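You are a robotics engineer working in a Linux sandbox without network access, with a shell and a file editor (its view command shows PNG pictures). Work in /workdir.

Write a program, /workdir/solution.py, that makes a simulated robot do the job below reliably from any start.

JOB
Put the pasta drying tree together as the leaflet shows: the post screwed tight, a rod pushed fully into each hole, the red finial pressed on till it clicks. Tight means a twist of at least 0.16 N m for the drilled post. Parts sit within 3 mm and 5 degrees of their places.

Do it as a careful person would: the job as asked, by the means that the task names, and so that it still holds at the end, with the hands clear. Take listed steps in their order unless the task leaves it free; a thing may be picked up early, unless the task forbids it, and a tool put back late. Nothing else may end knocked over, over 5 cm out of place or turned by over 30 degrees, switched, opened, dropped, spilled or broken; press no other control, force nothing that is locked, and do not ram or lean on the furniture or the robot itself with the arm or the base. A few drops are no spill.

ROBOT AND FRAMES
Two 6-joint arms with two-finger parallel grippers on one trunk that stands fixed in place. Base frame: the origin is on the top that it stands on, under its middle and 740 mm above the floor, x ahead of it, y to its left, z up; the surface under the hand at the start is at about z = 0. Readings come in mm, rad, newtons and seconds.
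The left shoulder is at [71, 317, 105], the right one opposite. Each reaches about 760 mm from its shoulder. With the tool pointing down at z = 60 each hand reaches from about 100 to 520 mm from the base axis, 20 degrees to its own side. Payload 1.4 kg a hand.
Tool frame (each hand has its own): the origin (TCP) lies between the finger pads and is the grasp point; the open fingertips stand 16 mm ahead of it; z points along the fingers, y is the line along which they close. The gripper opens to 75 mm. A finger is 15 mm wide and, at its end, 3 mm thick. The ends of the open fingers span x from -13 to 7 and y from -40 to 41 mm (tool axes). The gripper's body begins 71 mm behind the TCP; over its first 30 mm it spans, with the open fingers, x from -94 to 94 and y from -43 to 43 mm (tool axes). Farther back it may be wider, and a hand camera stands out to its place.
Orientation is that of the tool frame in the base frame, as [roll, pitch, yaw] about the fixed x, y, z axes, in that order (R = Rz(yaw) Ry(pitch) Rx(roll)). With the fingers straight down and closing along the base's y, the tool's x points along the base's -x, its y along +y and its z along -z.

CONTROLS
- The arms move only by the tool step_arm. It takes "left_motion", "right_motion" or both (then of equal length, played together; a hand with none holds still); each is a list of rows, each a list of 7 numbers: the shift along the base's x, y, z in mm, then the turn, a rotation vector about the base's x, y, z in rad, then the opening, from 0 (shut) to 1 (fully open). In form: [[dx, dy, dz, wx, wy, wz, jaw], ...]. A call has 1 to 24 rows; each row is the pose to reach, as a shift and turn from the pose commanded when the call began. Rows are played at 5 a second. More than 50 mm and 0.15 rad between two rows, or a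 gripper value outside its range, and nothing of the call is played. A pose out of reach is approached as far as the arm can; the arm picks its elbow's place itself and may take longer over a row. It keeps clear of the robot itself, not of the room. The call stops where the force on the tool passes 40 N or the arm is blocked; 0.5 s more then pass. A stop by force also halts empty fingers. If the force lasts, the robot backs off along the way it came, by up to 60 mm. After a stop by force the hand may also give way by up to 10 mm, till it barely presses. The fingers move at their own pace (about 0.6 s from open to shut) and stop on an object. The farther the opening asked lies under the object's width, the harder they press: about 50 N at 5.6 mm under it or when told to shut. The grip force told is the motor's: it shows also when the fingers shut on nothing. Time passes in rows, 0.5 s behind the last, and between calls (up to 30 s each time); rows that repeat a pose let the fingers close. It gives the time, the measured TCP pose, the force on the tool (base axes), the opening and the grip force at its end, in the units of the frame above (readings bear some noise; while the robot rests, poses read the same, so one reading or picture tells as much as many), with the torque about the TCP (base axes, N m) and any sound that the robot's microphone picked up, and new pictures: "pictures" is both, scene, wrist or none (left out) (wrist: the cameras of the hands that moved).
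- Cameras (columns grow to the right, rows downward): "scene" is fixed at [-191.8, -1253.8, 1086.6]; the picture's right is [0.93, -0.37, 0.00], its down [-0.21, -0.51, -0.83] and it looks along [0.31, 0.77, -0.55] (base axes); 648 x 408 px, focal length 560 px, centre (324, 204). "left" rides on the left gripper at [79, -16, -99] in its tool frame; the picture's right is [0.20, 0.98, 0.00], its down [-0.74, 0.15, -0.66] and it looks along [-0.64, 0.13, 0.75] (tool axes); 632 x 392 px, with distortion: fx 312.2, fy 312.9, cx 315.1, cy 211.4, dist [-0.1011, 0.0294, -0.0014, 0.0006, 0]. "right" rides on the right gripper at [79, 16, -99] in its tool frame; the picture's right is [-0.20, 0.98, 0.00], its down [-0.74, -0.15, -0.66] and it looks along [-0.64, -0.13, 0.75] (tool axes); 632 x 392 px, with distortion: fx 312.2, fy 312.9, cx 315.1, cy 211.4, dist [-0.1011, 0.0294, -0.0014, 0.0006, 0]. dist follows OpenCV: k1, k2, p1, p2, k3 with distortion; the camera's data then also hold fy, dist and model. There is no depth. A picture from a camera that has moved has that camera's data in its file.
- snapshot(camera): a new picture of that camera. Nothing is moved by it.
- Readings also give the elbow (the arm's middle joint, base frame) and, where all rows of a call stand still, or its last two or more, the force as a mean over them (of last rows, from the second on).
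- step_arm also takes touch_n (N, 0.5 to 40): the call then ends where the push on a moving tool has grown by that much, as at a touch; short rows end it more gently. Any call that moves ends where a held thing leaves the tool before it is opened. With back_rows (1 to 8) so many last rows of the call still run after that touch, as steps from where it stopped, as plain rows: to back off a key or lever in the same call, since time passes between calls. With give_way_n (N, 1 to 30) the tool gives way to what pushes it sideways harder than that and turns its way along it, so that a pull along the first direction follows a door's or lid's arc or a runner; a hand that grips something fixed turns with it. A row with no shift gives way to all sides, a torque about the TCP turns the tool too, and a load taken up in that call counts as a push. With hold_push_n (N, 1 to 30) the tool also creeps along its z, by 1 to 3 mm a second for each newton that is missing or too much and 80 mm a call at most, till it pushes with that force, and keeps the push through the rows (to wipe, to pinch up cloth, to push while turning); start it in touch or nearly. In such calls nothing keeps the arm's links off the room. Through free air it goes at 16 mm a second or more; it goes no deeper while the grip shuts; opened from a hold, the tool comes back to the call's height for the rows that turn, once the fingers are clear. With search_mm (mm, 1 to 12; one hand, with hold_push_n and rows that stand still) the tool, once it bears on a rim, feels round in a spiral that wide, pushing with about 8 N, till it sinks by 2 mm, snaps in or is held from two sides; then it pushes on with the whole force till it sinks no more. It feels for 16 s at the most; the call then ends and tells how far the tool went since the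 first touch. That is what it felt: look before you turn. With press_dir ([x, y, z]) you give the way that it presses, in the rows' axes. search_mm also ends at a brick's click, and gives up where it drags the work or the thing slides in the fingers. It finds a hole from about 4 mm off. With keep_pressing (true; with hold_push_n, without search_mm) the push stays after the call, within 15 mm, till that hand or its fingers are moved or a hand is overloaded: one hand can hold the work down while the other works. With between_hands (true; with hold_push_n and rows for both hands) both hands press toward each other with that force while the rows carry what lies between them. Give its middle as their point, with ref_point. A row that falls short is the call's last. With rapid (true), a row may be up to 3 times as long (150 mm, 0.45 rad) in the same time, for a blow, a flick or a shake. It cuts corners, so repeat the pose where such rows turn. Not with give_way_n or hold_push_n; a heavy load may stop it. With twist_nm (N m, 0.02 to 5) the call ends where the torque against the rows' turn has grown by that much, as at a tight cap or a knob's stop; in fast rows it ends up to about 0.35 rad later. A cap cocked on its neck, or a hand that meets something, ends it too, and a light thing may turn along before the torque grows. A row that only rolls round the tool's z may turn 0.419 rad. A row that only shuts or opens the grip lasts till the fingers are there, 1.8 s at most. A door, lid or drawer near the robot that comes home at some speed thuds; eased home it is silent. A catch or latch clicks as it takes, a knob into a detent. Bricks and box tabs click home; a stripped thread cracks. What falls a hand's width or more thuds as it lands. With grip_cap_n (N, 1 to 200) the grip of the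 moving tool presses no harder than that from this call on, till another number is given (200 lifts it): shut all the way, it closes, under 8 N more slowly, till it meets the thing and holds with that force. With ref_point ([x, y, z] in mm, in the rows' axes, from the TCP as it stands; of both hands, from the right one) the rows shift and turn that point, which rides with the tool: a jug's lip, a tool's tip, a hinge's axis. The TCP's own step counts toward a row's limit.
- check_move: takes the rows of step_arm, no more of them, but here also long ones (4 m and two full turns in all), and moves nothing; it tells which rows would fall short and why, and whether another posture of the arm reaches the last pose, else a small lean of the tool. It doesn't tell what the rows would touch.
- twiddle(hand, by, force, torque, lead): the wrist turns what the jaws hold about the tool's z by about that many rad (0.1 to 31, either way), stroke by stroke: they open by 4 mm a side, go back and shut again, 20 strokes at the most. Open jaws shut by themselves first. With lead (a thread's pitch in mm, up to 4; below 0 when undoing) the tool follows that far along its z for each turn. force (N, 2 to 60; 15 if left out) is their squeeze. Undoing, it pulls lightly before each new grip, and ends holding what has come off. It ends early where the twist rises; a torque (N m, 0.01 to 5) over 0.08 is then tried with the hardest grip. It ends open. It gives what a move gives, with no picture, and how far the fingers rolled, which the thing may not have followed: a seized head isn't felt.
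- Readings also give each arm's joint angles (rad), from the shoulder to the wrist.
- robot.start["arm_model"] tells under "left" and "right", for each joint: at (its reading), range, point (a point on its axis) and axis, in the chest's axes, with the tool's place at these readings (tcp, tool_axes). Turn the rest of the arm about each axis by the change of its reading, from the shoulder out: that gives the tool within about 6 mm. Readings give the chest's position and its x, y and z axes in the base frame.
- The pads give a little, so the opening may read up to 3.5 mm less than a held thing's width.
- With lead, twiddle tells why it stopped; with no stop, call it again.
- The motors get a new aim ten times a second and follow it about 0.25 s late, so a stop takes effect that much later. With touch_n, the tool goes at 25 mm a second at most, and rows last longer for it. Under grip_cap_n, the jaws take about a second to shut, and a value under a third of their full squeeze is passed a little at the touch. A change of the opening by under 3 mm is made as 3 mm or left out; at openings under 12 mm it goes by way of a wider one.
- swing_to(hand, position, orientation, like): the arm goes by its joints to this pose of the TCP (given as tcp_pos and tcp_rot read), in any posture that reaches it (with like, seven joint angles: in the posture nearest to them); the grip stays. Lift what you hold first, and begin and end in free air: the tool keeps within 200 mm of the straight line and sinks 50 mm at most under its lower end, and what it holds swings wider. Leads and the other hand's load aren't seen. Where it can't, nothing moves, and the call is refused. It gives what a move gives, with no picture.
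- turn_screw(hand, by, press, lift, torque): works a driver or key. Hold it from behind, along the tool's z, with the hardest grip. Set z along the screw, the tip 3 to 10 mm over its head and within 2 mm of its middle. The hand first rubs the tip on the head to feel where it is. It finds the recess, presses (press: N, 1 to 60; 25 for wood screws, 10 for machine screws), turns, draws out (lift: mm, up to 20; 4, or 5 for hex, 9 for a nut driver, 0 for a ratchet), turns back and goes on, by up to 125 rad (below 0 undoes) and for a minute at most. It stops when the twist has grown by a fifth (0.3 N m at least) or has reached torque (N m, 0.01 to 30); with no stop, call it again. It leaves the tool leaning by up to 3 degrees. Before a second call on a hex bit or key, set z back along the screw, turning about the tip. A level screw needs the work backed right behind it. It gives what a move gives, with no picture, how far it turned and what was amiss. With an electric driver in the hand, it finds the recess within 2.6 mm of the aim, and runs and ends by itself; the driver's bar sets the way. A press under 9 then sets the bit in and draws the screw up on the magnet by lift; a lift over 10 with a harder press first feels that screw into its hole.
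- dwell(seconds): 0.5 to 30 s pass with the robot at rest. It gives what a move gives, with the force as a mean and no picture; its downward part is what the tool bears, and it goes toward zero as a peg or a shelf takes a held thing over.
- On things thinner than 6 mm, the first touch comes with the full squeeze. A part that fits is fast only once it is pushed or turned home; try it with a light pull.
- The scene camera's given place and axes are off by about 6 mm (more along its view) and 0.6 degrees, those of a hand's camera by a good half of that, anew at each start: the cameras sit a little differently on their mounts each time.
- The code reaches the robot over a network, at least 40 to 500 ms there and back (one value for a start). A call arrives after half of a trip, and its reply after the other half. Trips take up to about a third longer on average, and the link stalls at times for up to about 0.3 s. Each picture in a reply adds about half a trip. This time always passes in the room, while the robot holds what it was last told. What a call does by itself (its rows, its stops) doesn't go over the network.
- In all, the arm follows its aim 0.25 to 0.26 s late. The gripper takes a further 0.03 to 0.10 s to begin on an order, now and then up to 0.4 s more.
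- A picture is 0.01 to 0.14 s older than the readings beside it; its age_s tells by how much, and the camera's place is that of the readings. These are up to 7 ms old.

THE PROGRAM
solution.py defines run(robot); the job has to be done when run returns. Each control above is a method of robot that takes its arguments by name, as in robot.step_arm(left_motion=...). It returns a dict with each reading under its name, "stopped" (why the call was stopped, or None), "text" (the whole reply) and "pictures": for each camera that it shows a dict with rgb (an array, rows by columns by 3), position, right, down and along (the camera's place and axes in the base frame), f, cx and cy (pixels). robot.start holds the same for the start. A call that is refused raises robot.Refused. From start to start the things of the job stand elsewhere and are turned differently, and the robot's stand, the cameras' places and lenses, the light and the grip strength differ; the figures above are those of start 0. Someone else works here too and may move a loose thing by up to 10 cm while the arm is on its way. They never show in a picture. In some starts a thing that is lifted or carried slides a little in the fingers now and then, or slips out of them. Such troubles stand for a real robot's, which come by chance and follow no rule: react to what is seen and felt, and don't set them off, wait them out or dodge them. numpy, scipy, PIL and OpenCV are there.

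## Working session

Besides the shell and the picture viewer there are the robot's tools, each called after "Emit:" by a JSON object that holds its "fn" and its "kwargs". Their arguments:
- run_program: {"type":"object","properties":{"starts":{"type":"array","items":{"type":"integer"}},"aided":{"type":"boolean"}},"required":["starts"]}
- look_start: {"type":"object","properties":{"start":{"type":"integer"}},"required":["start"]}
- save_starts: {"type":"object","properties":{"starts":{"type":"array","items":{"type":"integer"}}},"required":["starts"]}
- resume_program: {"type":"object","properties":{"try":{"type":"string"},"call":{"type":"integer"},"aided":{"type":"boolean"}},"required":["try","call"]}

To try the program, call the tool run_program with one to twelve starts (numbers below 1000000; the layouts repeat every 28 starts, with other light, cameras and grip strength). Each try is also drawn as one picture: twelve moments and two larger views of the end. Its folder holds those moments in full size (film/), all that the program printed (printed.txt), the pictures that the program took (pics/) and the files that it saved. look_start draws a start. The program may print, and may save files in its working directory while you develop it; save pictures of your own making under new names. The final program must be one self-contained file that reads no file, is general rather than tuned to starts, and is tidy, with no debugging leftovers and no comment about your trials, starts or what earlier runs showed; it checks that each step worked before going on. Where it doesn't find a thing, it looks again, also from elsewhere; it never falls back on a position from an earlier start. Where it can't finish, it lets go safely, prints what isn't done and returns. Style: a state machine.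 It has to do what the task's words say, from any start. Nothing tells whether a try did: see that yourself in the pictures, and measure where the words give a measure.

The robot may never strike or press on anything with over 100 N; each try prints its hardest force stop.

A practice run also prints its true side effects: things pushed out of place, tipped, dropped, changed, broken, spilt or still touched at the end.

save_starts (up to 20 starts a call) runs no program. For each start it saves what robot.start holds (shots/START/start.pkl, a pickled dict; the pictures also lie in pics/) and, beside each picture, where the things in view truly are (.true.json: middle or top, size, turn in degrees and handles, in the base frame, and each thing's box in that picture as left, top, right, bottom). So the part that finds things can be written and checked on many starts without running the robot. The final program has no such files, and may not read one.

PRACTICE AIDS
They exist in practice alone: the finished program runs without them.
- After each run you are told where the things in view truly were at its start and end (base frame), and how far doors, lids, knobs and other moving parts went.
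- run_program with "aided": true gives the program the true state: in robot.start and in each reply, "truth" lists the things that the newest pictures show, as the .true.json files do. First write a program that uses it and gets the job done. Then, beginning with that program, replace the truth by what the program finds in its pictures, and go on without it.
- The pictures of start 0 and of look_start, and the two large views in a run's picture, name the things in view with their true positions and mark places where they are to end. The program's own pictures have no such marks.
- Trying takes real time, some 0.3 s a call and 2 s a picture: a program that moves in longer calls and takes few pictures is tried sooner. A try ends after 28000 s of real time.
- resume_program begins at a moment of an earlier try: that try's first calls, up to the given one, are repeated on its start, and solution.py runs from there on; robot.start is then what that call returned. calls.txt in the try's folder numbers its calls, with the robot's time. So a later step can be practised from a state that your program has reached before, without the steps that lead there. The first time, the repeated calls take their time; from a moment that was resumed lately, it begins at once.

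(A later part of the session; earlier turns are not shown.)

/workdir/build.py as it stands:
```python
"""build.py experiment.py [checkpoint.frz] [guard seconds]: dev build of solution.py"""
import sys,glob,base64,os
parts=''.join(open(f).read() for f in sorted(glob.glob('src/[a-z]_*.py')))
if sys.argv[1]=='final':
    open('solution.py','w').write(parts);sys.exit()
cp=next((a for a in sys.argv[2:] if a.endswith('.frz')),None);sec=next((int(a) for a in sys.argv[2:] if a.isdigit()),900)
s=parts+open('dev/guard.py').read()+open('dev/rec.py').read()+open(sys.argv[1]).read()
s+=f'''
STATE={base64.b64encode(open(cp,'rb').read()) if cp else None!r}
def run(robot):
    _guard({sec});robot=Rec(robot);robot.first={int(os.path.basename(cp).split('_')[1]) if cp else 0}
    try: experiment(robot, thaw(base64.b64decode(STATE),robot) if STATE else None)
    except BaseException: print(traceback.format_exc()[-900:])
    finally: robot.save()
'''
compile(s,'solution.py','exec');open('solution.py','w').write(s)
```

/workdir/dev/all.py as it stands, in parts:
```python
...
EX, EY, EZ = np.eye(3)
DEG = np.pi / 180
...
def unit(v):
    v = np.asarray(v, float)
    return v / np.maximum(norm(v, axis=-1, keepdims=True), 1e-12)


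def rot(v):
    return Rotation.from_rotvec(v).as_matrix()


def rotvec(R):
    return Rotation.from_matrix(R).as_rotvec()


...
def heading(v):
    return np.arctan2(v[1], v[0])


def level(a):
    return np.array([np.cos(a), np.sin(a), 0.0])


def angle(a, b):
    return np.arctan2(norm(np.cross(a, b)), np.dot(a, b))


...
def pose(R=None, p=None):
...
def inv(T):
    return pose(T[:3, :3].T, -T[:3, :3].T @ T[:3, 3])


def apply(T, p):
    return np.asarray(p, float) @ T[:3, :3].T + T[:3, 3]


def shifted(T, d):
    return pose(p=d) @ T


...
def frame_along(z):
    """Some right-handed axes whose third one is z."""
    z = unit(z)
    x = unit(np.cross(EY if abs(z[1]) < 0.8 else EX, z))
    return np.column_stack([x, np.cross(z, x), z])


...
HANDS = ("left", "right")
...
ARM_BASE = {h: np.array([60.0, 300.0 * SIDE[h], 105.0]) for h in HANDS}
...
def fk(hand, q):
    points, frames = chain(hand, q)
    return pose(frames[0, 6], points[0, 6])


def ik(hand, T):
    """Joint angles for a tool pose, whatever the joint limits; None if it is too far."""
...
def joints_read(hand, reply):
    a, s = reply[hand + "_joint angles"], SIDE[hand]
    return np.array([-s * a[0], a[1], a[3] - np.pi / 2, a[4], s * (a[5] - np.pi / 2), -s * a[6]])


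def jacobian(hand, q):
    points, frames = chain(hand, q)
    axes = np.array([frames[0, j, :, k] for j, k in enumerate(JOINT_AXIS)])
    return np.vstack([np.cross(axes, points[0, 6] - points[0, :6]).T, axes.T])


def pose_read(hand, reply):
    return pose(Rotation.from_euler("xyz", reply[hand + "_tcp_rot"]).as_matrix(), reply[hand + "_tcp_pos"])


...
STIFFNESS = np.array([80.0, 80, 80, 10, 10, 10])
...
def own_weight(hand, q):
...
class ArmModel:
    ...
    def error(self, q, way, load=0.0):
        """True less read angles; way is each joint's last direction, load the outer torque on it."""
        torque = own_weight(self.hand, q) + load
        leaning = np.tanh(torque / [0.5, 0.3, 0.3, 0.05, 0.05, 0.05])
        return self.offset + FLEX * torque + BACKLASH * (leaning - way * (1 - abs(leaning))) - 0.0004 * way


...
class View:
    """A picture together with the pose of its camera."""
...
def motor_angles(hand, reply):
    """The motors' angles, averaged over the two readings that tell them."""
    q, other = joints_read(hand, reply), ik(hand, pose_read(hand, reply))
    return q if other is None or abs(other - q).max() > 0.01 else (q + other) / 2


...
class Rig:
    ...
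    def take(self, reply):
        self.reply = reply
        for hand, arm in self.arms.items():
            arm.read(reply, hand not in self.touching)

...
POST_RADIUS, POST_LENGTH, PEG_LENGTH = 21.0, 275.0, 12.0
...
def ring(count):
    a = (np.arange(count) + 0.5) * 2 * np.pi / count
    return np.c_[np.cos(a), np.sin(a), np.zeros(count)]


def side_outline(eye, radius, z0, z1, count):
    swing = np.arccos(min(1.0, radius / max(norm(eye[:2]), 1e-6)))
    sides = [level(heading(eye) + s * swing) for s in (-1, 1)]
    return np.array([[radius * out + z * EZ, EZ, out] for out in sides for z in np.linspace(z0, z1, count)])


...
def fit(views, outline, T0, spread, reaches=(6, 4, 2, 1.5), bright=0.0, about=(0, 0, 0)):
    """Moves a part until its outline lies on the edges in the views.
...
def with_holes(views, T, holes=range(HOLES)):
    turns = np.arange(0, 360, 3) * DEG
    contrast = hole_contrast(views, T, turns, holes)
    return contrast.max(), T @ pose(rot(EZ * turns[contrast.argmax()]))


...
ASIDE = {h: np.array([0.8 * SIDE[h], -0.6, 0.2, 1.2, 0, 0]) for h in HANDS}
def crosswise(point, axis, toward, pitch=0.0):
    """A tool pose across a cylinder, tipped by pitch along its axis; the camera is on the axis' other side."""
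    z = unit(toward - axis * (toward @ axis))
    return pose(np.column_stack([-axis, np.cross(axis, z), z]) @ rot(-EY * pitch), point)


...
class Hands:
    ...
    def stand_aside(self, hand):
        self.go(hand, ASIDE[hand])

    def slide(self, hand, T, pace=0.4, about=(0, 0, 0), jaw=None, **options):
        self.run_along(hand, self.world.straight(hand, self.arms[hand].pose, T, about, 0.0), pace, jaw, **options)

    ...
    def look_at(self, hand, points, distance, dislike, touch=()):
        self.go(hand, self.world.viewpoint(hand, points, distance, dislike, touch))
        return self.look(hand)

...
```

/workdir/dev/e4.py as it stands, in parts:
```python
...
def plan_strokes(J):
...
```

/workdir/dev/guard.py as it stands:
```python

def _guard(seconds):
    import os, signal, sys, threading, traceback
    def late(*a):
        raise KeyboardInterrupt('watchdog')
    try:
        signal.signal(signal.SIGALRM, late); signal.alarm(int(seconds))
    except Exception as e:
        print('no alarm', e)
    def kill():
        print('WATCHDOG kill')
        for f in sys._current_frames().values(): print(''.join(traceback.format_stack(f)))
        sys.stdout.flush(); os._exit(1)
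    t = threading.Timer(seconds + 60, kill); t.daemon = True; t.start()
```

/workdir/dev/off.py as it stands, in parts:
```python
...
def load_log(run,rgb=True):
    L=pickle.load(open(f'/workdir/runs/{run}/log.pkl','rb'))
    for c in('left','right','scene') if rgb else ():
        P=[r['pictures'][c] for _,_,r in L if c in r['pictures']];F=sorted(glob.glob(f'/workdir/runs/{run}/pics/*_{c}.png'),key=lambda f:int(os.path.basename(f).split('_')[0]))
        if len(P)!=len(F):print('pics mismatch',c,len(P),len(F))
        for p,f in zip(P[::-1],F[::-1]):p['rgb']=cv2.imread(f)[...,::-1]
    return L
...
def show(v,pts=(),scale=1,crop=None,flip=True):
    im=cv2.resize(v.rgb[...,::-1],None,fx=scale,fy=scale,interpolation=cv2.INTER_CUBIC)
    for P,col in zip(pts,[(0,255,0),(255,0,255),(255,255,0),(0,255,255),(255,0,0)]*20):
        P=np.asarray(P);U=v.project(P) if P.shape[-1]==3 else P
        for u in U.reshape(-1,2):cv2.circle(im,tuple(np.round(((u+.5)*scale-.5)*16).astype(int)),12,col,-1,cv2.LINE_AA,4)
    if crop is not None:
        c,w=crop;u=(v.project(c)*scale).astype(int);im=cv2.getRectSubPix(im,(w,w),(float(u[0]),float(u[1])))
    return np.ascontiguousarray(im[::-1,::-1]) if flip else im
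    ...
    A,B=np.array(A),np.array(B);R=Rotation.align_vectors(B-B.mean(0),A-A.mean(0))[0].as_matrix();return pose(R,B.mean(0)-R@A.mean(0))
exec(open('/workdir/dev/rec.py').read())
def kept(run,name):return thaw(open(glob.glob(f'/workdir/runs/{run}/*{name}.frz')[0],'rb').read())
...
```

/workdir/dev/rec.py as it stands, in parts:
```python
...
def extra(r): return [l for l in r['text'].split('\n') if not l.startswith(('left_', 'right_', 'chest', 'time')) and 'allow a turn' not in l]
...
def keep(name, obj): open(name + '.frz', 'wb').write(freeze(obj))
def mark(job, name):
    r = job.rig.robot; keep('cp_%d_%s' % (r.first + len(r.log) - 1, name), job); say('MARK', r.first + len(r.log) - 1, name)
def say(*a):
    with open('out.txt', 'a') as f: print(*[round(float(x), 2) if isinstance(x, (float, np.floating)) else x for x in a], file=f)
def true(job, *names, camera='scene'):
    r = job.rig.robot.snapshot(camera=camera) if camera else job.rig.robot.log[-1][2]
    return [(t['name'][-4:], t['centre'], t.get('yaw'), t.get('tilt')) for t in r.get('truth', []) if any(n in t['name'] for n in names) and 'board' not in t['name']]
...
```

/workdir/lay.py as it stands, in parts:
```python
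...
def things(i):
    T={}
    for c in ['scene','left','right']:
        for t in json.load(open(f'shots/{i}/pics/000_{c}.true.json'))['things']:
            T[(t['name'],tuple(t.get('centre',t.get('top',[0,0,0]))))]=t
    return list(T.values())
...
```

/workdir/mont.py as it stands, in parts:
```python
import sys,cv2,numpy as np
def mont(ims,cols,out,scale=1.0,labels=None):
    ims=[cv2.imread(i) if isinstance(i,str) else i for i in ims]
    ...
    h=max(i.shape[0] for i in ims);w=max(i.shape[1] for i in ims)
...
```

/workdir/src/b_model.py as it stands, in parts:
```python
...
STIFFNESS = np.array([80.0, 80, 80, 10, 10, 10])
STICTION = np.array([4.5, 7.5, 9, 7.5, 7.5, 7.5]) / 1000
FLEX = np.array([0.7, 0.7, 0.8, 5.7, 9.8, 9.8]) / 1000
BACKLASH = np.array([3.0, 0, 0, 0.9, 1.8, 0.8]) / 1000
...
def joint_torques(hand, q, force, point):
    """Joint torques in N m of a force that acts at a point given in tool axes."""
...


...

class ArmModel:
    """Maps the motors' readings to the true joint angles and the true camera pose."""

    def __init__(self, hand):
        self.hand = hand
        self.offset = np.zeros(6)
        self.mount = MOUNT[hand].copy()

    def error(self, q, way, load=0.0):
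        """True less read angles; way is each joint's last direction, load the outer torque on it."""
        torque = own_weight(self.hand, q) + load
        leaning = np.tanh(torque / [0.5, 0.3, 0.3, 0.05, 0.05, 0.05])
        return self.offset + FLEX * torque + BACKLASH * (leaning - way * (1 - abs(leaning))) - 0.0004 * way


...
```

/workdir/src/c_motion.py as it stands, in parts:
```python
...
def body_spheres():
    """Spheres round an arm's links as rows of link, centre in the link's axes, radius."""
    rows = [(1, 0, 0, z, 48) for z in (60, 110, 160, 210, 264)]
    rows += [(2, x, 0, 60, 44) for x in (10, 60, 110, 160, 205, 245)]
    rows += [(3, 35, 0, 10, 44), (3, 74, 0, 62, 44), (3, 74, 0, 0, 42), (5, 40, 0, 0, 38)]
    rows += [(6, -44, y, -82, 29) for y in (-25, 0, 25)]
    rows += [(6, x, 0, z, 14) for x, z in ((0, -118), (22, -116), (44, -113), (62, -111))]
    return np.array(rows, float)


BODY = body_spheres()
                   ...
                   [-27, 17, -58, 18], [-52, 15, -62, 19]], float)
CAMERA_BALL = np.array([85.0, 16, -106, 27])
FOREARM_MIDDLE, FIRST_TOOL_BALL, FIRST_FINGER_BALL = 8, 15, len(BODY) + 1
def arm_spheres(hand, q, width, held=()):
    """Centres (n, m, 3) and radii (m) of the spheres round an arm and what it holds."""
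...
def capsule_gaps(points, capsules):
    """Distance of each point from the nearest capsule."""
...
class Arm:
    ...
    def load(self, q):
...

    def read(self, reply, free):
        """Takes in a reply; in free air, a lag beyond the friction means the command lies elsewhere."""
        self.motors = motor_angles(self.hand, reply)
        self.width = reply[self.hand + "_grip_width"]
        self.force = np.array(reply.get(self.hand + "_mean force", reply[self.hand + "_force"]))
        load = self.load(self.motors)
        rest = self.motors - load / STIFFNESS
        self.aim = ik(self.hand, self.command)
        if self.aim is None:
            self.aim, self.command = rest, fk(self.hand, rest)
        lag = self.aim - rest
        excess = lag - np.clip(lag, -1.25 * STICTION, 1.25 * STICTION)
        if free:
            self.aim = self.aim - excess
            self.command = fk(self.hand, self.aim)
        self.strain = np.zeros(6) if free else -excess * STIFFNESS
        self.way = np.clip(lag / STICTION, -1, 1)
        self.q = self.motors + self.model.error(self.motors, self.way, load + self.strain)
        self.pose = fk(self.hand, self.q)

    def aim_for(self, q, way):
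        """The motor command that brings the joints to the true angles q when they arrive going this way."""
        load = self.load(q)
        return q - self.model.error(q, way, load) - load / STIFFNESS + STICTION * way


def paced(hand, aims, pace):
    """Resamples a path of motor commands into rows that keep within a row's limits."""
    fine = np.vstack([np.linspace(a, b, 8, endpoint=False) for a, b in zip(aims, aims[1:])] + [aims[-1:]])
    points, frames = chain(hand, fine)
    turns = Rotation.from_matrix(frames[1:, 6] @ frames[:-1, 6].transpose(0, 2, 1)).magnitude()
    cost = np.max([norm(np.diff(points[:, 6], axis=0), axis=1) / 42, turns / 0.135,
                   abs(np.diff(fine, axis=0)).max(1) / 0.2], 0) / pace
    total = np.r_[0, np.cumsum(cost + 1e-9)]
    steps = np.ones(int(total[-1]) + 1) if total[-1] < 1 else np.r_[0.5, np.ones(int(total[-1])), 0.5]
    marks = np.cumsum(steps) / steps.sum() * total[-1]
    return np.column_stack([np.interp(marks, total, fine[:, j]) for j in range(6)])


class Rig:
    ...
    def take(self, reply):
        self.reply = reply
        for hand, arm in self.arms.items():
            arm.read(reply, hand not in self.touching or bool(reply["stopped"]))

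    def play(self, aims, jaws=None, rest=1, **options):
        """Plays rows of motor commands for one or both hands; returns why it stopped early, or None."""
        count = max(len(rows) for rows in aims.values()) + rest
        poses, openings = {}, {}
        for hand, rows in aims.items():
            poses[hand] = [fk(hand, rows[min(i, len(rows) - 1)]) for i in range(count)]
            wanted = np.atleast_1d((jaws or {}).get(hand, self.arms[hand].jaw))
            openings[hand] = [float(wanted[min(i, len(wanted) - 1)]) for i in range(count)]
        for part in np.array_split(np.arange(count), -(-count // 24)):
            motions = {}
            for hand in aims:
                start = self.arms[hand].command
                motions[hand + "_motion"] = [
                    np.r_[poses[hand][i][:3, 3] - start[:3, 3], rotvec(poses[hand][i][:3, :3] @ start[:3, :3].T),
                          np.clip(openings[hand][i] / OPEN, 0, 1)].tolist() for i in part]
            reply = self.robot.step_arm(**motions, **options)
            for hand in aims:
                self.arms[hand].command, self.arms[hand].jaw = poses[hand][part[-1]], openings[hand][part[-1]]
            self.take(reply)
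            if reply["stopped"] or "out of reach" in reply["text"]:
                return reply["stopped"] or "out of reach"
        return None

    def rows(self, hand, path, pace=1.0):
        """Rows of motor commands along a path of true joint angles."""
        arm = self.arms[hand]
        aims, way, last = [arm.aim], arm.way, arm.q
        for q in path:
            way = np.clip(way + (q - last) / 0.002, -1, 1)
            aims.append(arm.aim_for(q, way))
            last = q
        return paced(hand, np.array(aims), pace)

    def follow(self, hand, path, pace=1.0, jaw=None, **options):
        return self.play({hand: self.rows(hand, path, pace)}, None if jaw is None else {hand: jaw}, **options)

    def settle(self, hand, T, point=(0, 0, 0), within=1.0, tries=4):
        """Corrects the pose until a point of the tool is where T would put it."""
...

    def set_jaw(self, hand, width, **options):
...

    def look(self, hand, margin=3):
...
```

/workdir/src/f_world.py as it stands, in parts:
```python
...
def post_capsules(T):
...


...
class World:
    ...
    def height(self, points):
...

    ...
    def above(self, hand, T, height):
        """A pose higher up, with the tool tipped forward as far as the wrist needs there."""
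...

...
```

Emit:
{"fn": "resume_program", "kwargs": {"try": "008_start3", "call": 71, "aided": true}}

```text
start 3: the program ran to its end; ended at 466 s after 201 calls; force stops 1, the hardest at 44 N; side effects: pt post is still touched; picture: runs/011_start3/film.png
truly, at the start (base frame, mm): pasta tree foot middle [363.0, 230.0, 20.0], turned 2.0 degrees; beech rod middle [311.0, 414.0, 24.0], turned 0.0 degrees; beech rod middle [451.0, 445.0, 14.0], turned 92.0 degrees; beech rod middle [311.0, 504.0, 24.0], turned 0.0 degrees; beech rod middle [311.0, 549.0, 24.0], turned 0.0 degrees; beech rod middle [311.0, 594.0, 24.0], turned 0.0 degrees; beech rod middle [323.0, -93.0, 24.0], turned 2.0 degrees; beech rod middle [324.0, -138.0, 24.0], turned 2.0 degrees; beech rod middle [326.0, -183.0, 24.0], turned 2.0 degrees; beech rod middle [327.0, -228.0, 24.0], turned 2.0 degrees; drilled post middle [364.0, -25.0, 35.0], turned -88.0 degrees; red finial middle [578.0, 444.0, 18.0], turned -135.0 degrees; right rod board middle [364.0, -121.0, 18.0], turned -88.0 degrees; yellow t-shirt middle [598.0, 199.0, 32.0], its own corners (two of the hem, then the upper outer ends) [[519.0, 195.0, 1.0], [591.0, 203.0, 1.0], [647.0, 101.0, 1.0], [543.0, 276.0, 1.0]], the middle of its top edge [682.0, 177.0, 5.0], 21% lying open; left rod board middle [351.0, 514.0, 12.0], turned -90.0 degrees; pasta tree leaflet middle [665.0, -150.0, 133.0], turned -96.0 degrees
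truly, at the end (base frame, mm): pasta tree foot middle [337.0, 225.0, 24.0], turned -6.0 degrees; beech rod middle [311.0, 414.0, 24.0], turned 0.0 degrees; beech rod middle [450.0, 445.0, 14.0], turned 92.0 degrees; beech rod middle [311.0, 504.0, 24.0], turned 0.0 degrees; beech rod middle [311.0, 549.0, 24.0], turned 0.0 degrees; beech rod middle [311.0, 594.0, 24.0], turned 0.0 degrees; beech rod middle [323.0, -100.0, 24.0], turned 2.0 degrees; beech rod middle [324.0, -145.0, 24.0], turned 2.0 degrees; beech rod middle [326.0, -190.0, 24.0], turned 2.0 degrees; beech rod middle [327.0, -235.0, 24.0], turned 2.0 degrees; drilled post middle [346.0, 222.0, 171.0], turned 9.0 degrees; red finial middle [578.0, 444.0, 18.0], turned -135.0 degrees; yellow t-shirt middle [598.0, 199.0, 32.0], its own corners (two of the hem, then the upper outer ends) [[519.0, 195.0, 1.0], [591.0, 203.0, 1.0], [647.0, 101.0, 1.0], [543.0, 276.0, 1.0]], the middle of its top edge [682.0, 177.0, 5.0], 21% lying open; left rod board middle [351.0, 514.0, 12.0], turned -90.0 degrees; right rod board middle [364.0, -128.0, 18.0], turned -88.0 degrees
```

```bash
cd /workdir; cat > o <<'EOF'
#!/bin/bash
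cd /workdir; n=${1:-$(ls runs | tail -1 | cut -d_ -f1)}
for r in runs/${n}*; do echo "== $r"; cat $r/printed.txt $r/out.txt 2>/dev/null | sed 's/\. / /g; s/\.0\b//g; s/  */ /g; s/np.float64//g' | tr -d "',"; done; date
EOF
chmod +x o; ./o
```

```text
== runs/011_start3
wiggle [[ -6.4 -43.1 -11.9 -56.4 -2.4 12.7]
 [ 0.4 -9.8 -29 -49.6 9.6 24.7]
 [ -4.6 -45 -10.4 -45.8 -4.4 16.3]
 [ 0.3 -10.2 -35.4 -34 9.5 22.1]] [ -2.6 -27 -21.7 -46.5 3.1 19 ]
start rel [-6.2 14 55 ] lean [ -2.3 -90.6 -4.3] turn -71.86 0.87 [(foot [363 230 20] 2 0) (post [358 232 221] 16 5)]
hover rel [-2.8 -1.3 17.3] lean [ 1.1 5.3 -0 ] turn -70.39 0.82 [(foot [363 230 20] 2 0) (post [362 231 184] 17 2)]
hover rel [-1.7 -1.8 17.5] lean [ 6.8 13 -0.1] turn -70.03 0.83 [(foot [363 230 20] 2 0) (post [364 231 184] 17 2)]
hover rel [ 1.9 -1.3 17.7] lean [ 0.9 10.3 -0 ] turn -70.47 0.81 [(foot [363 230 20] 2 0) (post [366 231 184] 17 2)]
hover rel [ 3.8 0.7 19.7] lean [-8 3.2 0 ] turn -70.85 0.83 [(foot [363 230 20] 2 0) (post [367 232 186] 17 1)]
down rel [2.5 0.8 6.7] lean [-5.8 -7.3 -0 ] turn -71.34 0.8 [(foot [361 232 21] 0 1) (post [363 232 173] 17 1)]
[(foot [361 232 20] 0 0) (post [361 232 173] 17 0)]
wiggle [[ -7.3 -37.7 8.1 -35 -13.7 21.7]
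 [ -0.4 4.2 -14.5 -23.9 8.6 39.2]
 [ -5.5 -35.6 11.2 -39.6 -12.3 26.6]
 [ 1.3 1.2 -23 -13.1 4.4 24.7]] [ -3 -17 -4.5 -27.9 -3.3 28.1]
MARK 99 stands
right 13 [250 -0.1 (-1.7503633567014472) 0.5]
hold lag [-6 10 11 -6 -5 8.] tau/K [-8 13 11 -8 39 1.] F [-0.1 2.3 4] p [381.6 267.3 87.3] [stops so far: 1 the hardest at 44 N]
MARK 107 ready
0 lag 0.51 [ 8 6 -8 1 -11 9.] [ 1.3 -0.8 -4.6] [-0.05 -0.11 0.07] [stops so far: 1 the hardest at 44 N] [(foot [354 222 20] 8 0) (post [354 221 173] -54 0)]
1 lag 13.37 [ 1 24 -15 -8 -15 4.] [-5.8 -1.3 0.5] [0.09 -0.13 0.15] [stops so far: 1 the hardest at 44 N] [(foot [349 225 21] 4 1) (post [350 226 173] -120 1)]
2 lag 7.71 [ 1 25 -17 -2 -10 1.] [-5.5 -1.7 1.6] [-0.03 -0.04 0.18] [stops so far: 1 the hardest at 44 N] [(foot [346 225 22] 4 2) (post [351 227 174] 175 2)]
3 lag 2.66 [ 2 17 2 -21 -7 -3.] [-4 -0.9 1.4] [-0.01 0.09 0.14] [stops so far: 1 the hardest at 44 N] [(foot [345 223 23] 6 2) (post [351 227 175] 110 2)]
4 lag -7.75 [ 5 6 20 -39 -3 2.] [ 0.5 -1.6 -0.4] [-0.04 0.15 0.15] [stops so far: 1 the hardest at 44 N] [(foot [346 221 24] 6 3) (post [352 226 175] 45 3)]
5 lag -0.71 [ 6 11 10 -23 -9 2.] [-0.2 -1.4 1.2] [-0.02 0.11 0.19] [stops so far: 1 the hardest at 44 N] [(foot [345 222 23] 5 3) (post [351 225 174] -22 3)]
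6 lag -10.52 [ 5 10 11 -25 -1 -3.] [ 0.5 -2 0.8] [0 0.08 0.19] [stops so far: 1 the hardest at 44 N] [(foot [345 222 24] 5 3) (post [352 226 175] -87 3)]
7 lag 2.75 [ 6 11 6 -23 -12 4.] [-0.8 -1.3 -0.4] [-0.02 0.12 0.19] [stops so far: 1 the hardest at 44 N] [(foot [345 223 23] 4 3) (post [351 226 174] -149 3)]
8 lag 3.67 [ 3 12 9 -27 -10 7.] [-1.9 -0.9 0.4] [-0.03 0.14 0.2] [stops so far: 1 the hardest at 44 N] [(foot [345 222 24] 4 3) (post [351 226 174] 147 3)]
9 lag -4.51 [ 5 10 -1 -5 -5 2.] [ 0.2 -0.9 -0.7] [-0.08 0.19 0.19] [stops so far: 1 the hardest at 44 N] [(foot [344 221 23] 3 3) (post [350 225 173] 90 3)]
10 lag 4.77 [ 2 5 12 -36 -8 4.] [-3.1 0.4 -3.9] [-0.03 0.13 0.2] [stops so far: 1 the hardest at 44 N] [(foot [348 224 22] 1 2) (post [351 227 172] 24 2)]
11 lag -1.21 [ 3 7 15 -26 -5 8.] [-1.1 -0.2 1.1] [-0.03 0.18 0.18] [stops so far: 1 the hardest at 44 N] [(foot [347 222 23] 4 2) (post [352 226 173] -37 2)]
12 lag 3.28 [ 4 9 19 -42 -10 3.] [-2 -0.8 0.5] [-0.06 0.22 0.19] [stops so far: 1 the hardest at 44 N] [(foot [346 222 23] 3 2) (post [351 227 173] -101 2)]
13 lag -2.31 [ 4 8 16 -27 -5 7.] [-0.4 -0.7 1.4] [-0.07 0.1 0.18] [stops so far: 1 the hardest at 44 N] [(foot [346 222 23] 4 3) (post [352 226 173] -164 3)]
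14 lag -2.21 [ 2 11 2 -15 -3 1.] [-2.2 -0.6 -0.8] [0.05 -0.02 0.18] [stops so far: 1 the hardest at 44 N] [(foot [345 223 22] 2 2) (post [350 225 172] 130 2)]
15 lag -14.52 [ 6 10 7 -23 2 -7.] [ 0.9 -2.5 -1 ] [0.06 0.13 0.18] [stops so far: 1 the hardest at 44 N] [(foot [346 221 23] 4 3) (post [352 225 172] 61 3)]
16 lag -11.38 [ 6 4 16 -19 -0 1.] [ 1.7 -0.7 1.6] [0.02 0.05 0.16] [stops so far: 1 the hardest at 44 N] [(foot [345 222 23] 3 3) (post [351 225 172] -3 3)]
17 lag -8.24 [ 4 8 10 -20 -1 -0.] [-0.2 -1.1 0.2] [0.09 -0.1 0.13] [stops so far: 1 the hardest at 44 N] [(foot [344 222 24] 2 3) (post [350 226 172] -68 3)]
18 lag -4.12 [ 2 8 8 -23 -2 -1.] [-2 -0.4 -1.3] [0.03 0.08 0.19] [stops so far: 1 the hardest at 44 N] [(foot [346 224 22] 0 2) (post [351 226 171] -134 2)]
19 lag -9.75 [ 2 6 15 -28 2 0.] [-1 -0.7 -0.4] [-0.09 0.2 0.17] [stops so far: 1 the hardest at 44 N] [(foot [345 223 23] 1 2) (post [351 226 171] 163 2)]
20 lag -7.1 [ 4 12 8 -21 -2 -1.] [-0.7 -1.6 1.2] [0.03 0.11 0.15] [stops so far: 1 the hardest at 44 N] [(foot [344 223 23] 0 3) (post [351 226 171] 98 3)]
21 lag 0.45 [ 5 7 14 -29 -10 -2.] [-0.6 -0.4 -0.4] [0.05 0.12 0.23] [stops so far: 1 the hardest at 44 N] [(foot [345 224 23] -1 2) (post [350 226 170] 37 2)]
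22 lag 53.71 [ -4 11 16 -46 -45 0.] [-13.8 6.5 -1.2] [0.05 0.09 0.6] [stops so far: 1 the hardest at 44 N] [(foot [343 232 20] -36 0) (post [344 233 168] -21 0)]
23 lag -66.29 [27 -4 9 -0 31 25.] [ 18.9 -10.6 -2.9] [-0.11 0.05 0.15] [stops so far: 1 the hardest at 44 N] [(foot [370 207 21] -80 1) (post [369 208 168] -65 1)]
24 lag 28.49 [ 3 10 -18 2 -32 3.] [-5.1 2.6 -7.5] [0.22 -0.12 0.17] [stops so far: 1 the hardest at 44 N] [(foot [340 216 20] -139 0) (post [340 216 168] -124 0)]
25 lag 29.23 [ 5 8 8 -15 -35 8.] [-3.3 2.9 0.3] [-0.01 -0.05 0.35] [stops so far: 1 the hardest at 44 N] [(foot [350 232 20] 163 0) (post [351 231 168] 178 0)]
26 lag 35.12 [ 0 9 1 -32 -35 -7.] [-9 3.9 -6.4] [0.28 0.23 0.49] [stops so far: 1 the hardest at 44 N] [(foot [344 229 21] 113 1) (post [345 229 168] 128 1)]
27 lag 21.9 [ 9 2 13 -10 -32 10.] [0 2.8 0.5] [0.1 -0.13 0.41] [stops so far: 1 the hardest at 44 N] [(foot [354 230 20] 72 0) (post [354 230 168] 87 0)]
28 lag 50.55 [ -1 18 1 -22 -46 5.] [-11.4 4.6 1.1] [0.04 0.13 0.6] [stops so far: 1 the hardest at 44 N] [(foot [343 229 21] 30 1) (post [344 230 168] 45 1)]
29 lag 23.13 [ 7 9 3 -15 -33 -9.] [-2.9 2.2 -1.6] [0.14 0.02 0.46] [stops so far: 1 the hardest at 44 N] [(foot [348 233 21] -17 1) (post [351 232 169] -2 1)]
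MARK 272 tight
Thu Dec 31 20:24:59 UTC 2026
```

```bash
cd /workdir; python3 - <<'EOF'
exec(open('/workdir/dev/off.py').read())
np.set_printoptions(precision=2)
L=load_log('011_start3',False)
for i,(n,A,r) in enumerate(L[:40]):
    if n=='step_arm' and i>27:print(i,{k:len(v) for k,v in A.items()},r['stopped'],joints_read('left',r),r['left_force'],r['left_tcp_pos'],extra(r)[:2] if r['stopped'] else '')
J=kept('011_start3','stands');exec(open('dev/e4.py').read());_,h,H,*_=plan_strokes(J);W=J.world;print(ik('left',H),ik('left',W.above('left',H,40)),J.arms['left'].model.offset)
EOF
```

```text
28 {'right_motion': 11} None [-0.71 -0.75  0.97  0.48  0.54 -1.2 ] [0.9, 1.6, 0.8] [292.9, 168.2, 136.6] 
29 {'right_motion': 23} None [-0.71 -0.75  0.97  0.48  0.54 -1.2 ] [0.0, 0.7, 1.2] [292.9, 168.2, 136.5] 
30 {'left_motion': 23} None [ 0.11  0.2   0.17  1.28 -0.53  1.86] [-1.3, 3.7, 5.3] [379.4, 287.6, 90.5] 
31 {'left_motion': 6} None [ 0.12  0.18  0.25  1.17 -0.63  1.88] [1.7, 11.3, 24.0] [387.3, 273.6, 84.9] 
32 {'left_motion': 14} stopped in row 8 (left hand): the force on the tool passed its limit at 44 N (the readings are from after the stop); the commanded pose is now the measured one [ 0.13  0.18  0.24  1.18 -0.67  1.88] [0.5, 3.2, 4.2] [389.0, 269.8, 89.1] ['stops so far: 1, the hardest at 44 N', 'stopped in row 8 (left hand): the force on the tool passed its limit at 44 N (the readings are from after the stop); the commanded pose is now the measured one']
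34 {'right_motion': 22} None [ 0.13  0.18  0.24  1.17 -0.66  1.88] [-0.3, 3.2, 4.2] [389.4, 272.5, 88.1] 
35 {'right_motion': 6} None [ 0.13  0.18  0.24  1.17 -0.66  1.88] [-0.7, 2.5, 4.8] [389.4, 272.6, 88.1] 
36 {'right_motion': 7} None [ 0.13  0.18  0.24  1.17 -0.66  1.88] [-0.4, 2.6, 4.0] [389.4, 272.6, 88.1] 
37 {'right_motion': 3} None [ 0.12  0.18  0.24  1.17 -0.65  1.87] [0.1, 2.9, 3.9] [390.4, 274.2, 87.4] 
38 {'right_motion': 13} None [ 0.12  0.18  0.24  1.15 -0.62  1.87] [0.0, 0.5, 2.2] [393.5, 278.2, 85.6] 
[ 0.08  0.09  0.49  0.97 -0.5   1.53] [ 0.08  0.05  0.37  1.14 -0.5   1.53] [-0.03  0.   -0.01  0.03  0.02 -0.02]
```

```bash
cd /workdir; python3 - <<'EOF'
exec(open('/workdir/dev/off.py').read())
L=load_log('011_start3',False)
J=kept('011_start3','stands');W=J.world;a=J.arms['left']
for i in (30,31,32):
    q=joints_read('left',L[i][2]);q=q+a.model.error(q,np.zeros(6));c,r=arm_spheres('left',q,70);g=capsule_gaps(c[0],W.things['post'])-r;print(g.round(), (W.height(c[0])-r).round()[20:26])
print(BODY)
EOF
ls runs/011_start3/film; python3 - <<'EOF'
import cv2,glob
f=sorted(glob.glob('/workdir/runs/011_start3/film/*.png'));im=cv2.imread(f[5]);print(im.shape);cv2.imwrite('/workdir/v/a.png',cv2.resize(im[40:300,180:520],None,fx=2.5,fy=2.5,interpolation=cv2.INTER_CUBIC))
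EOF
```

```text
[203. 194. 185. 176. 174. 172. 128.  90.  59.  44.  46.  44.  69.  41.  25.  14.  12.  19.  83. 101. 118. 133. 137.  31.  30.  27.  38.  21.  39.  22.  41.  40.  37.
  47.  31.  48.  32.] [152. 141. 112.  73.  84.  99.]
[205. 197. 188. 181. 180. 174. 131.  91.  60.  43.  43.  44.  69.  42.  23.   9.   7.  16.  79.  96. 112. 126. 128.  13.  14.  14.  26.  10.  30.  15.  40.  38.  36.
  45.  31.  46.  31.] [136. 125.  93.  64.  75.  89.]
[205. 197. 188. 180. 179. 175. 131.  92.  61.  46.  46.  47.  72.  45.  25.   8.   8.  17.  79.  95. 111. 124. 126.   9.  10.  10.  24.   8.  28.  13.  40.  38.  36.
  46.  32.  47.  33.] [136. 124.  91.  68.  79.  93.]
[[   1.    0.    0.   60.   48.]
 [   1.    0.    0.  110.   48.]
 [   1.    0.    0.  160.   48.]
 [   1.    0.    0.  210.   48.]
 [   1.    0.    0.  264.   48.]
 [   2.   10.    0.   60.   44.]
 [   2.   60.    0.   60.   44.]
 [   2.  110.    0.   60.   44.]
 [   2.  160.    0.   60.   44.]
 [   2.  205.    0.   60.   44.]
 [   2.  245.    0.   60.   44.]
 [   3.   35.    0.   10.   44.]
 [   3.   74.    0.   62.   44.]
 [   3.   74.    0.    0.   42.]
 [   5.   40.    0.    0.   38.]
 [   6.  -44.  -25.  -82.   29.]
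 [   6.  -44.    0.  -82.   29.]
 [   6.  -44.   25.  -82.   29.]
 [   6.    0.    0. -118.   14.]
 [   6.   22.    0. -116.   14.]
 [   6.   44.    0. -113.   14.]
 [   6.   62.    0. -111.   14.]]
00_105s.png
01_117s.png
02_129s.png
03_157s.png
04_177s.png
05_208s.png
06_232s.png
07_276s.png
08_307s.png
09_364s.png
10_406s.png
11_466s.png
(400, 640, 3)
```

View /workdir/v/a.png

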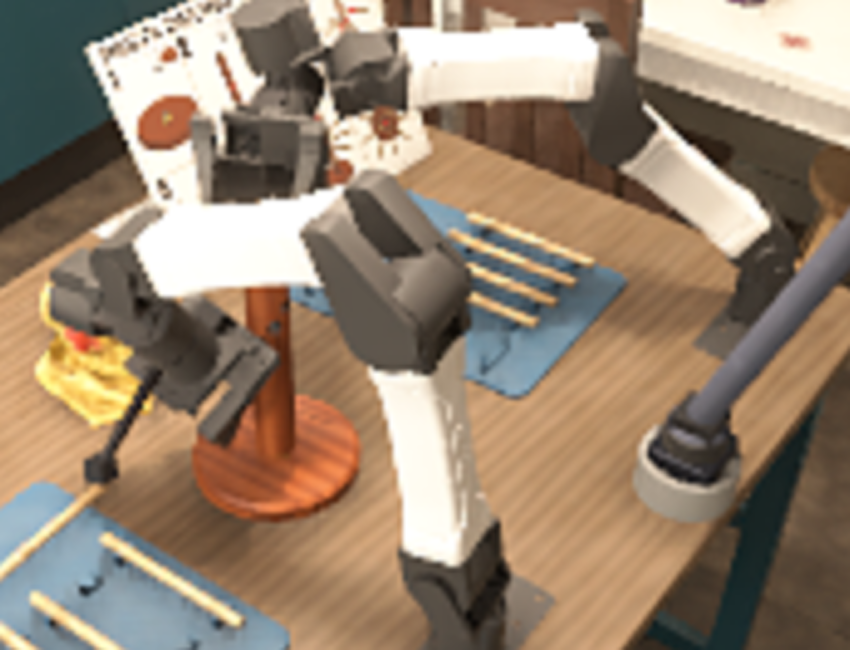

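```bash
cd /workdir; python3 - <<'EOF'
exec(open('/workdir/dev/off.py').read())
ims=[]
def draw(v,h,q,w):
    c,r=arm_spheres(h,q,w);P=np.vstack([p+x*ring(40)@frame_along(v.eye-p).T for p,x in zip(c[0][10:],r[10:])]);T=fk(h,q)
    box=np.vstack([np.linspace([-94,y,z],[6,y,z],30) for y in(-43,43) for z in(-71,-101)])
    ims.append(show(v,[P,apply(T,box)],2,(apply(T,[-20,0,-110]),640)))
L=load_log('007_start3');C,q=pickle.load(open('runs/007_start3/side.pkl','rb'));draw(View([r for n,_,r in L if 'left' in r['pictures']][-1]['pictures']['left'],C),'right',q,75)
own,vs,P,grip,foot=kept('008_start3','views');J=kept('008_start3','over');draw(own,'left',ASIDE['left'],75)
mont(ims,2,'v/a.png')
EOF
```

```text
(no output)
```

View /workdir/v/a.png

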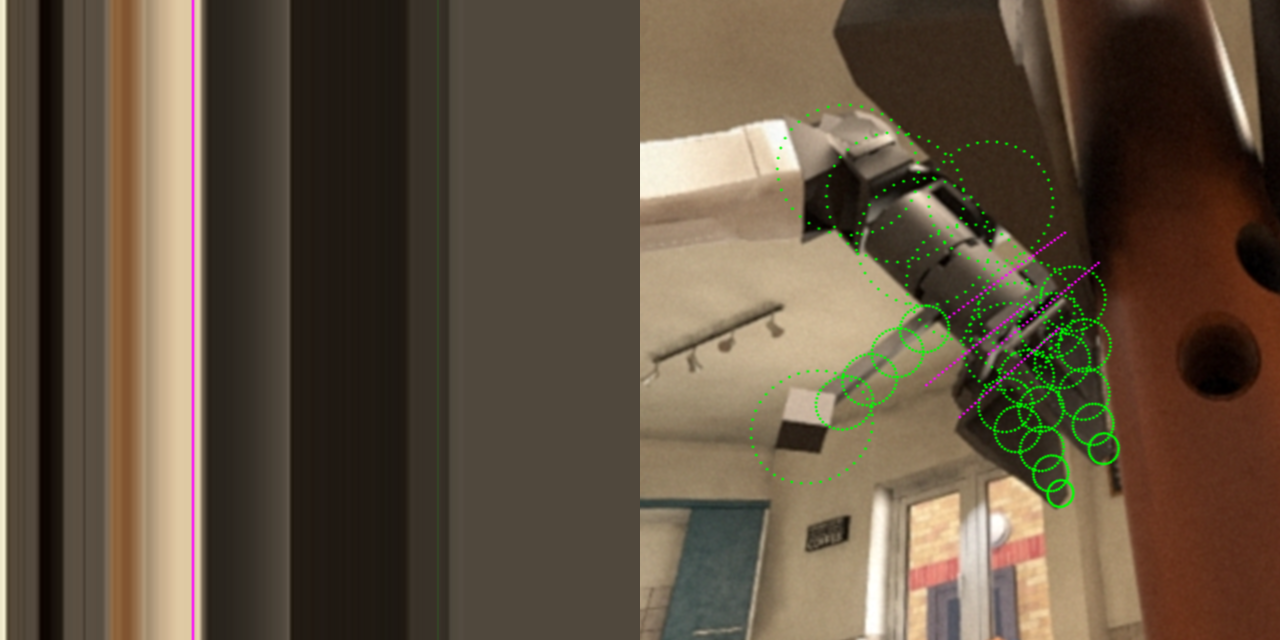

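```bash
cd /workdir; python3 - <<'EOF'
s=open('/workdir/src/c_motion.py').read()
s=s.replace('''    rows += [(6, x, 0, z, 14) for x, z in ((0, -118), (22, -116), (44, -113), (62, -111))]
''','''    rows += [(6, x, y, -82, 13) for x in (-83, -5) for y in (-31, -10, 10, 31)]
    rows += [(6, x, 0, z, r) for x, z, r in ((0, -118, 11), (20, -116, 12), (40, -113, 14), (60, -110, 16))]
''').replace("CAMERA_BALL = np.array([85.0, 16, -106, 27])","CAMERA_BALL = np.array([84.0, 16, -105, 22])")
open('/workdir/src/c_motion.py','w').write(s)
EOF
cat > dev/t6.py <<'EOF'
exec(open('dev/off.py').read())
from scipy.optimize import least_squares
sets=[]
for run in ('007_start3','007_start8','007_start17','008_start3','008_start8'):
    L=load_log(run,False)
    for h in HANDS:
        C=pose_read(h,L[0][2]);D=[];w=np.zeros(6);c=ik(h,C)
        for n,A,r in L[:55]:
            if n!='step_arm' or h+'_motion' not in A:continue
            for m in np.array(A[h+'_motion']):
                N=pose(rot(m[3:6])@C[:3,:3],C[:3,3]+m[:3]);c2=ik(h,N);w=np.clip(w+(c2-c)/0.01,-1,1);c=c2
            C=N;q=motor_angles(h,r);tr=-(jacobian(h,q).T@np.r_[np.array(r[h+'_force'])/1000,r[h+'_ft_torque']])/STIFFNESS
            D.append((c-q,w,own_weight(h,q),np.linalg.inv(jacobian(h,q))@np.block([[np.eye(3),np.zeros((3,3))],[np.zeros((3,3)),C[:3,:3]/1000]]),tr))
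        sets.append((run,h,[np.array(x) for x in zip(*D)]))
for run,h,(lag,w,tau,M,tr) in sets:
    def res(p):return np.r_[((lag-M@p[:6])*1000-w*(p[6:12]+np.r_[0,p[12:16],0]*abs(tau))-np.r_[0,p[16:20],0]*tau).ravel()/2,p[12:]/np.array([2,2,8,8]*2),p[:6]/10]
    s=least_squares(res,np.zeros(20),loss='soft_l1');p=s.x;r=2*s.fun[:lag.size].reshape(-1,6)
    print(run[4:],h[0],'d',p[:6],'a',p[6:12],'b',p[12:16],'c',p[16:],'res',1.5*np.median(abs(r),0),'read',1.5*np.median(abs((lag-M@p[:6]-tr)*1000),0)[:3])
print(tau.mean(0),tau.std(0))
EOF
python3 dev/t6.py | sed 's/  */ /g'
```

```text
Traceback (most recent call last):
  File "/workdir/dev/t6.py", line 11, in <module>
    N=pose(rot(m[3:6])@C[:3,:3],C[:3,3]+m[:3]);c2=ik(h,N);w=np.clip(w+(c2-c)/0.01,-1,1);c=c2
                                                                       ~~^~
TypeError: unsupported operand type(s) for -: 'NoneType' and 'float'
```

```bash
cd /workdir; sed -i 's/c2=ik(h,N);w=/c2=ik(h,N);c2=c if c2 is None else c2;w=/' dev/t6.py; python3 dev/t6.py | sed 's/  */ /g'
```

```text
start3 l d [0.4 0.2 0. 0.1 3.2 0.6] a [ 4.1 2.5 9.4 12.5 8. 7.1] b [ 1.8 -0.2 -8.2 5.2] c [-1. 0.2 1.7 1.7] res [3.1 2.2 2.8 6.5 3.7 5.1] read [ 6.9 13.9 7.8]
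start3 r d [ 0.8 0.3 -0.2 -0.1 1. -0.5] a [4.7 5.6 8.9 6.7 5.9 7.4] b [ 1.1 0.2 -0.6 6. ] c [-1.4 0.1 3. -7.2] res [2.2 3.2 2.6 5. 2.8 4. ] read [ 6. 12.4 8.2]
start8 l d [ 0.7 -1. -3.1 -1.5 -0.6 -1.8] a [3.2 7.4 3.7 5.4 4.4 2.4] b [-1.1 1.2 0.5 15.3] c [ 2. -4.2 24.4 -2. ] res [ 5.4 3.6 12.4 10.9 4.5 7.1] read [ 9. 13.1 24.1]
start8 r d [ 0.7 0.1 -0.1 1.2 -2.4 1.2] a [ 5.7 -0.8 1.6 7.3 -2.5 9.6] b [ 1.9 1. -2.7 31.9] c [ -0. -0.2 0.8 -11.7] res [3.7 1.2 2.5 5.7 3.4 3.1] read [7.8 8.3 7.6]
start17 l d [ 0.1 -0.8 -1. 0. -1.5 3.3] a [3.5 3.1 6.5 9.7 3.9 4.4] b [ 1.1 1. -2.4 21.7] c [ 0.1 -1.5 8.9 -6. ] res [4.2 4.4 5.5 4.3 4.6 3. ] read [11. 14.4 12.2]
start17 r d [-0.6 0.4 0.2 0.3 -2. 2.5] a [ 4.7 0.3 12.1 -1.1 2.7 5.3] b [ 2.2 -0.7 9.4 15.5] c [-0.2 -0.4 2.1 -9.6] res [2.5 2.2 2.3 3.8 4.6 4.2] read [7.3 5.5 4. ]
start3 l d [ 0.3 0.2 -0.5 -0.8 2.6 -0. ] a [ 4.3 2.3 10. 4. 5.8 6. ] b [ 1.6 -0.2 2.8 5. ] c [-1. -0.5 5.6 -4.7] res [2.8 2.8 3.2 5.3 2.1 5.3] read [10.3 14.7 8.8]
start3 r d [ 0.5 0.4 -0.3 -0.9 2.4 -2.2] a [ 4.7 3.1 -2. 5.8 9.8 7.6] b [ 1.7 2.3 -1.8 1.5] c [-0.9 -0.2 2.9 -7.4] res [4. 2.6 3.2 6.8 3.1 5.1] read [ 8.5 11. 7.2]
start8 l d [ 0.3 -1. -2.5 -2.2 -1.5 -0.2] a [ 2.5 11.5 6.4 6.7 3.9 3.2] b [-2. 0.4 -1.9 20.8] c [ 2.4 -3.7 17.8 0.2] res [ 5.8 6.3 10.8 8.2 3.7 8. ] read [12.8 19.1 24. ]
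start8 r d [ 0.4 -0.1 -0.4 -0. -3.3 1.1] a [ 4.5 0.1 6.5 9.2 -0.1 11.1] b [-0.1 -0.1 -5.1 19.4] c [ 1.6 -0.4 2. -12.5] res [4.1 3.7 2.6 5. 3.8 5.8] read [11.2 7.4 8.2]
[ 0. 2.5 4.4 0.7 -0.1 0. ] [0. 2.4 0.4 0.2 0.3 0. ]
```

```bash
cd /workdir; python3 - <<'EOF'
s=open('/workdir/src/b_model.py').read()
s=s.replace("STICTION = np.array([4.5, 7.5, 9, 7.5, 7.5, 7.5]) / 1000\n","STICTION = np.array([4.3, 2.8, 2.5, 3.0, 5.0, 7.0]) / 1000\nSTICTION_PER_NM = np.array([1.6, 1.6, 1.6, 7.0, 10.0, 10.0]) / 1000\n")
s=s.replace('''class ArmModel:''','''def stiction(hand, q, load):
    """How far each joint trails its command, which grows with the torque on it."""
    return STICTION + STICTION_PER_NM * abs(own_weight(hand, q) + load)


class ArmModel:''')
open('/workdir/src/b_model.py','w').write(s)
s=open('/workdir/src/c_motion.py').read()
a=s.index('    def read(self, reply, free):');b=s.index('def paced(')
s=s[:a]+'''    def read(self, reply, free):
        """Takes in a reply; in free air, a lag well beyond the friction means the command lies elsewhere."""
        self.motors = motor_angles(self.hand, reply)
        self.width = reply[self.hand + "_grip_width"]
        load = self.load(self.motors)
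        rest = self.motors - load / STIFFNESS
        self.aim = ik(self.hand, self.command)
        if self.aim is None:
            self.aim, self.command = rest, fk(self.hand, rest)
        lag = self.aim - rest
        band = stiction(self.hand, self.motors, load if free else load - lag * STIFFNESS)
        if free:
            self.aim = rest + np.clip(lag, -band - 0.012, band + 0.012)
            self.command = fk(self.hand, self.aim)
        self.way = np.clip(lag / band, -1, 1)
        self.strain = np.zeros(6) if free else (self.way * band - lag) * STIFFNESS
        self.q = self.motors + self.model.error(self.motors, self.way, load + self.strain)
        self.pose = fk(self.hand, self.q)

    def aim_for(self, q, way, push=None):
        """The motor command that brings the joints to the true angles q when they arrive going this way.

        push is a force for the tool to exert there, and the point in tool axes at which it does."""
        load = self.load(q) - (0 if push is None else joint_torques(self.hand, q, *push))
        return q - self.model.error(q, way, load) - load / STIFFNESS + stiction(self.hand, q, load) * way

    def exerted(self, point):
        """The force that the tool exerts, if it all acts at this point."""
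        J = np.array([joint_torques(self.hand, self.q, e, point) for e in np.eye(3)]).T / np.sqrt(STIFFNESS)[:, None]
        return -np.linalg.lstsq(J, self.strain / np.sqrt(STIFFNESS), rcond=None)[0]


'''+s[b:]
s=s.replace('''    def rows(self, hand, path, pace=1.0):''','''    def rows(self, hand, path, pace=1.0, push=None):''').replace("aims.append(arm.aim_for(q, way))","aims.append(arm.aim_for(q, way, push))")
s=s.replace('''    def follow(self, hand, path, pace=1.0, jaw=None, **options):
        return self.play({hand: self.rows(hand, path, pace)}''','''    def follow(self, hand, path, pace=1.0, jaw=None, push=None, **options):
        return self.play({hand: self.rows(hand, path, pace, push)}''')
s=s.replace('''arm.read(reply, hand not in self.touching or bool(reply["stopped"]))''','''arm.read(reply, hand not in self.touching)''')
s=s.replace('''poses[hand][part[-1]], openings[hand][part[-1]]
''','''poses[hand][part[-1]], openings[hand][part[-1]]
                if reply["stopped"]:
                    self.arms[hand].command = pose_read(hand, reply)
''')
open('/workdir/src/c_motion.py','w').write(s)
s=open('/workdir/dev/rec.py').read()
s+='''
def resync(J):
    """Rebuilds the commands by wiggling in free air."""
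    for h,a in J.arms.items():
        if h in J.rig.touching: continue
        J.rig.touching.add(h);c=a.aim.copy();Q=[]
        for s in (1,-1,1,-1):
            J.rig.play({h:paced(h,np.array([a.aim,c+s*np.array([.02,.03,-.03,.04,.04,.04]),c]),0.3)},rest=2);Q.append(a.motors)
        a.command=fk(h,np.mean(Q,0));J.rig.touching.discard(h);J.rig.take(J.rig.reply)
'''
open('/workdir/dev/rec.py','w').write(s)
EOF
cat > dev/e5.py <<'EOF'
def experiment(robot, J):
    rig,W,A=J.rig,J.world,J.arms;h='right';a=A[h]
    rig.set_jaw(h,75);rig.touching.clear();rig.take(rig.reply);J.slide('left',shifted(A['left'].pose,[0,50,10]));J.stand_aside('left')
    def see(V,T):
        T=fit(V,lambda e:side_outline(e,POST_RADIUS,5,270,40),T,[15,15,.5,.01,.01,.01],(20,10,4)).T;T=with_holes(V,T)[1]
        f=fit(V,post_outline,T,[3,3,2,.01,.01,.1]);J.post=f.T;W.things['post']=post_capsules(f.T);say('post',f.T[:3,3],heading(f.T[:3,0])/DEG,f.share,f.count)
    J.slide(h,a.pose@pose(p=-EZ*70));resync(J)
    see([J.look(h)],pose(frame_along(W.up),J.foot[:3,3]+[-12,0,0]))
    for F in (4,9,15):
        c=J.post[:3,3]+W.up*180;Ts=[crosswise(c,W.up,level(y),-0.2) for y in np.linspace(1.5,0.7,9)]
        J.slide(h,Ts[0]@pose(p=-EZ*60));J.slide(h,Ts[0]);rig.settle(h,Ts[0]);rig.touching.add(h);rig.set_jaw(h,0);push=(-W.up*F,[0,0,0])
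        rig.follow(h,[a.q],.3,push=push);say(F,'strain',a.strain*100,a.exerted([0,0,0]),true(J,'post','foot'))
        for part in (Ts[1:5],Ts[5:]):
            rig.follow(h,[ik(h,T) for T in part],.5,push=push);n=np.linalg.solve(jacobian(h,a.q),np.r_[0,0,0,-W.up])
            say(F,'lag',rotvec(a.pose[:3,:3]@part[-1][:3,:3].T)*1000,(a.pose-part[-1])[:3,3],'strain',a.strain*100,'twist',-a.strain@n,rig.reply[h+'_ft_torque'],extra(rig.reply)[1:],true(J,'post','foot'))
        rig.follow(h,[a.q],.3);rig.set_jaw(h,75);rig.touching.clear();J.slide(h,a.pose@pose(p=-EZ*60));see([J.look(h)],J.post)
    V=[]
    for hh in HANDS[::-1]:
        for k in range(3):
            az=heading(ARM_BASE[hh]-J.post[:3,3])+(k-1)*0.9
            V.append(J.look_at(hh,apply(J.post,[EZ*100,EZ*285]),150,lambda o:angle(o,unit(level(az)+EZ*(.7 if hh=='left' else .2))),['post']))
        J.stand_aside(hh)
    see(V,J.post);keep('views',(V,J.post));mark(J,'tight')
EOF
python3 build.py dev/e5.py runs/011_start3/cp_272_tight.frz 1000
```

```text
(no output)
```

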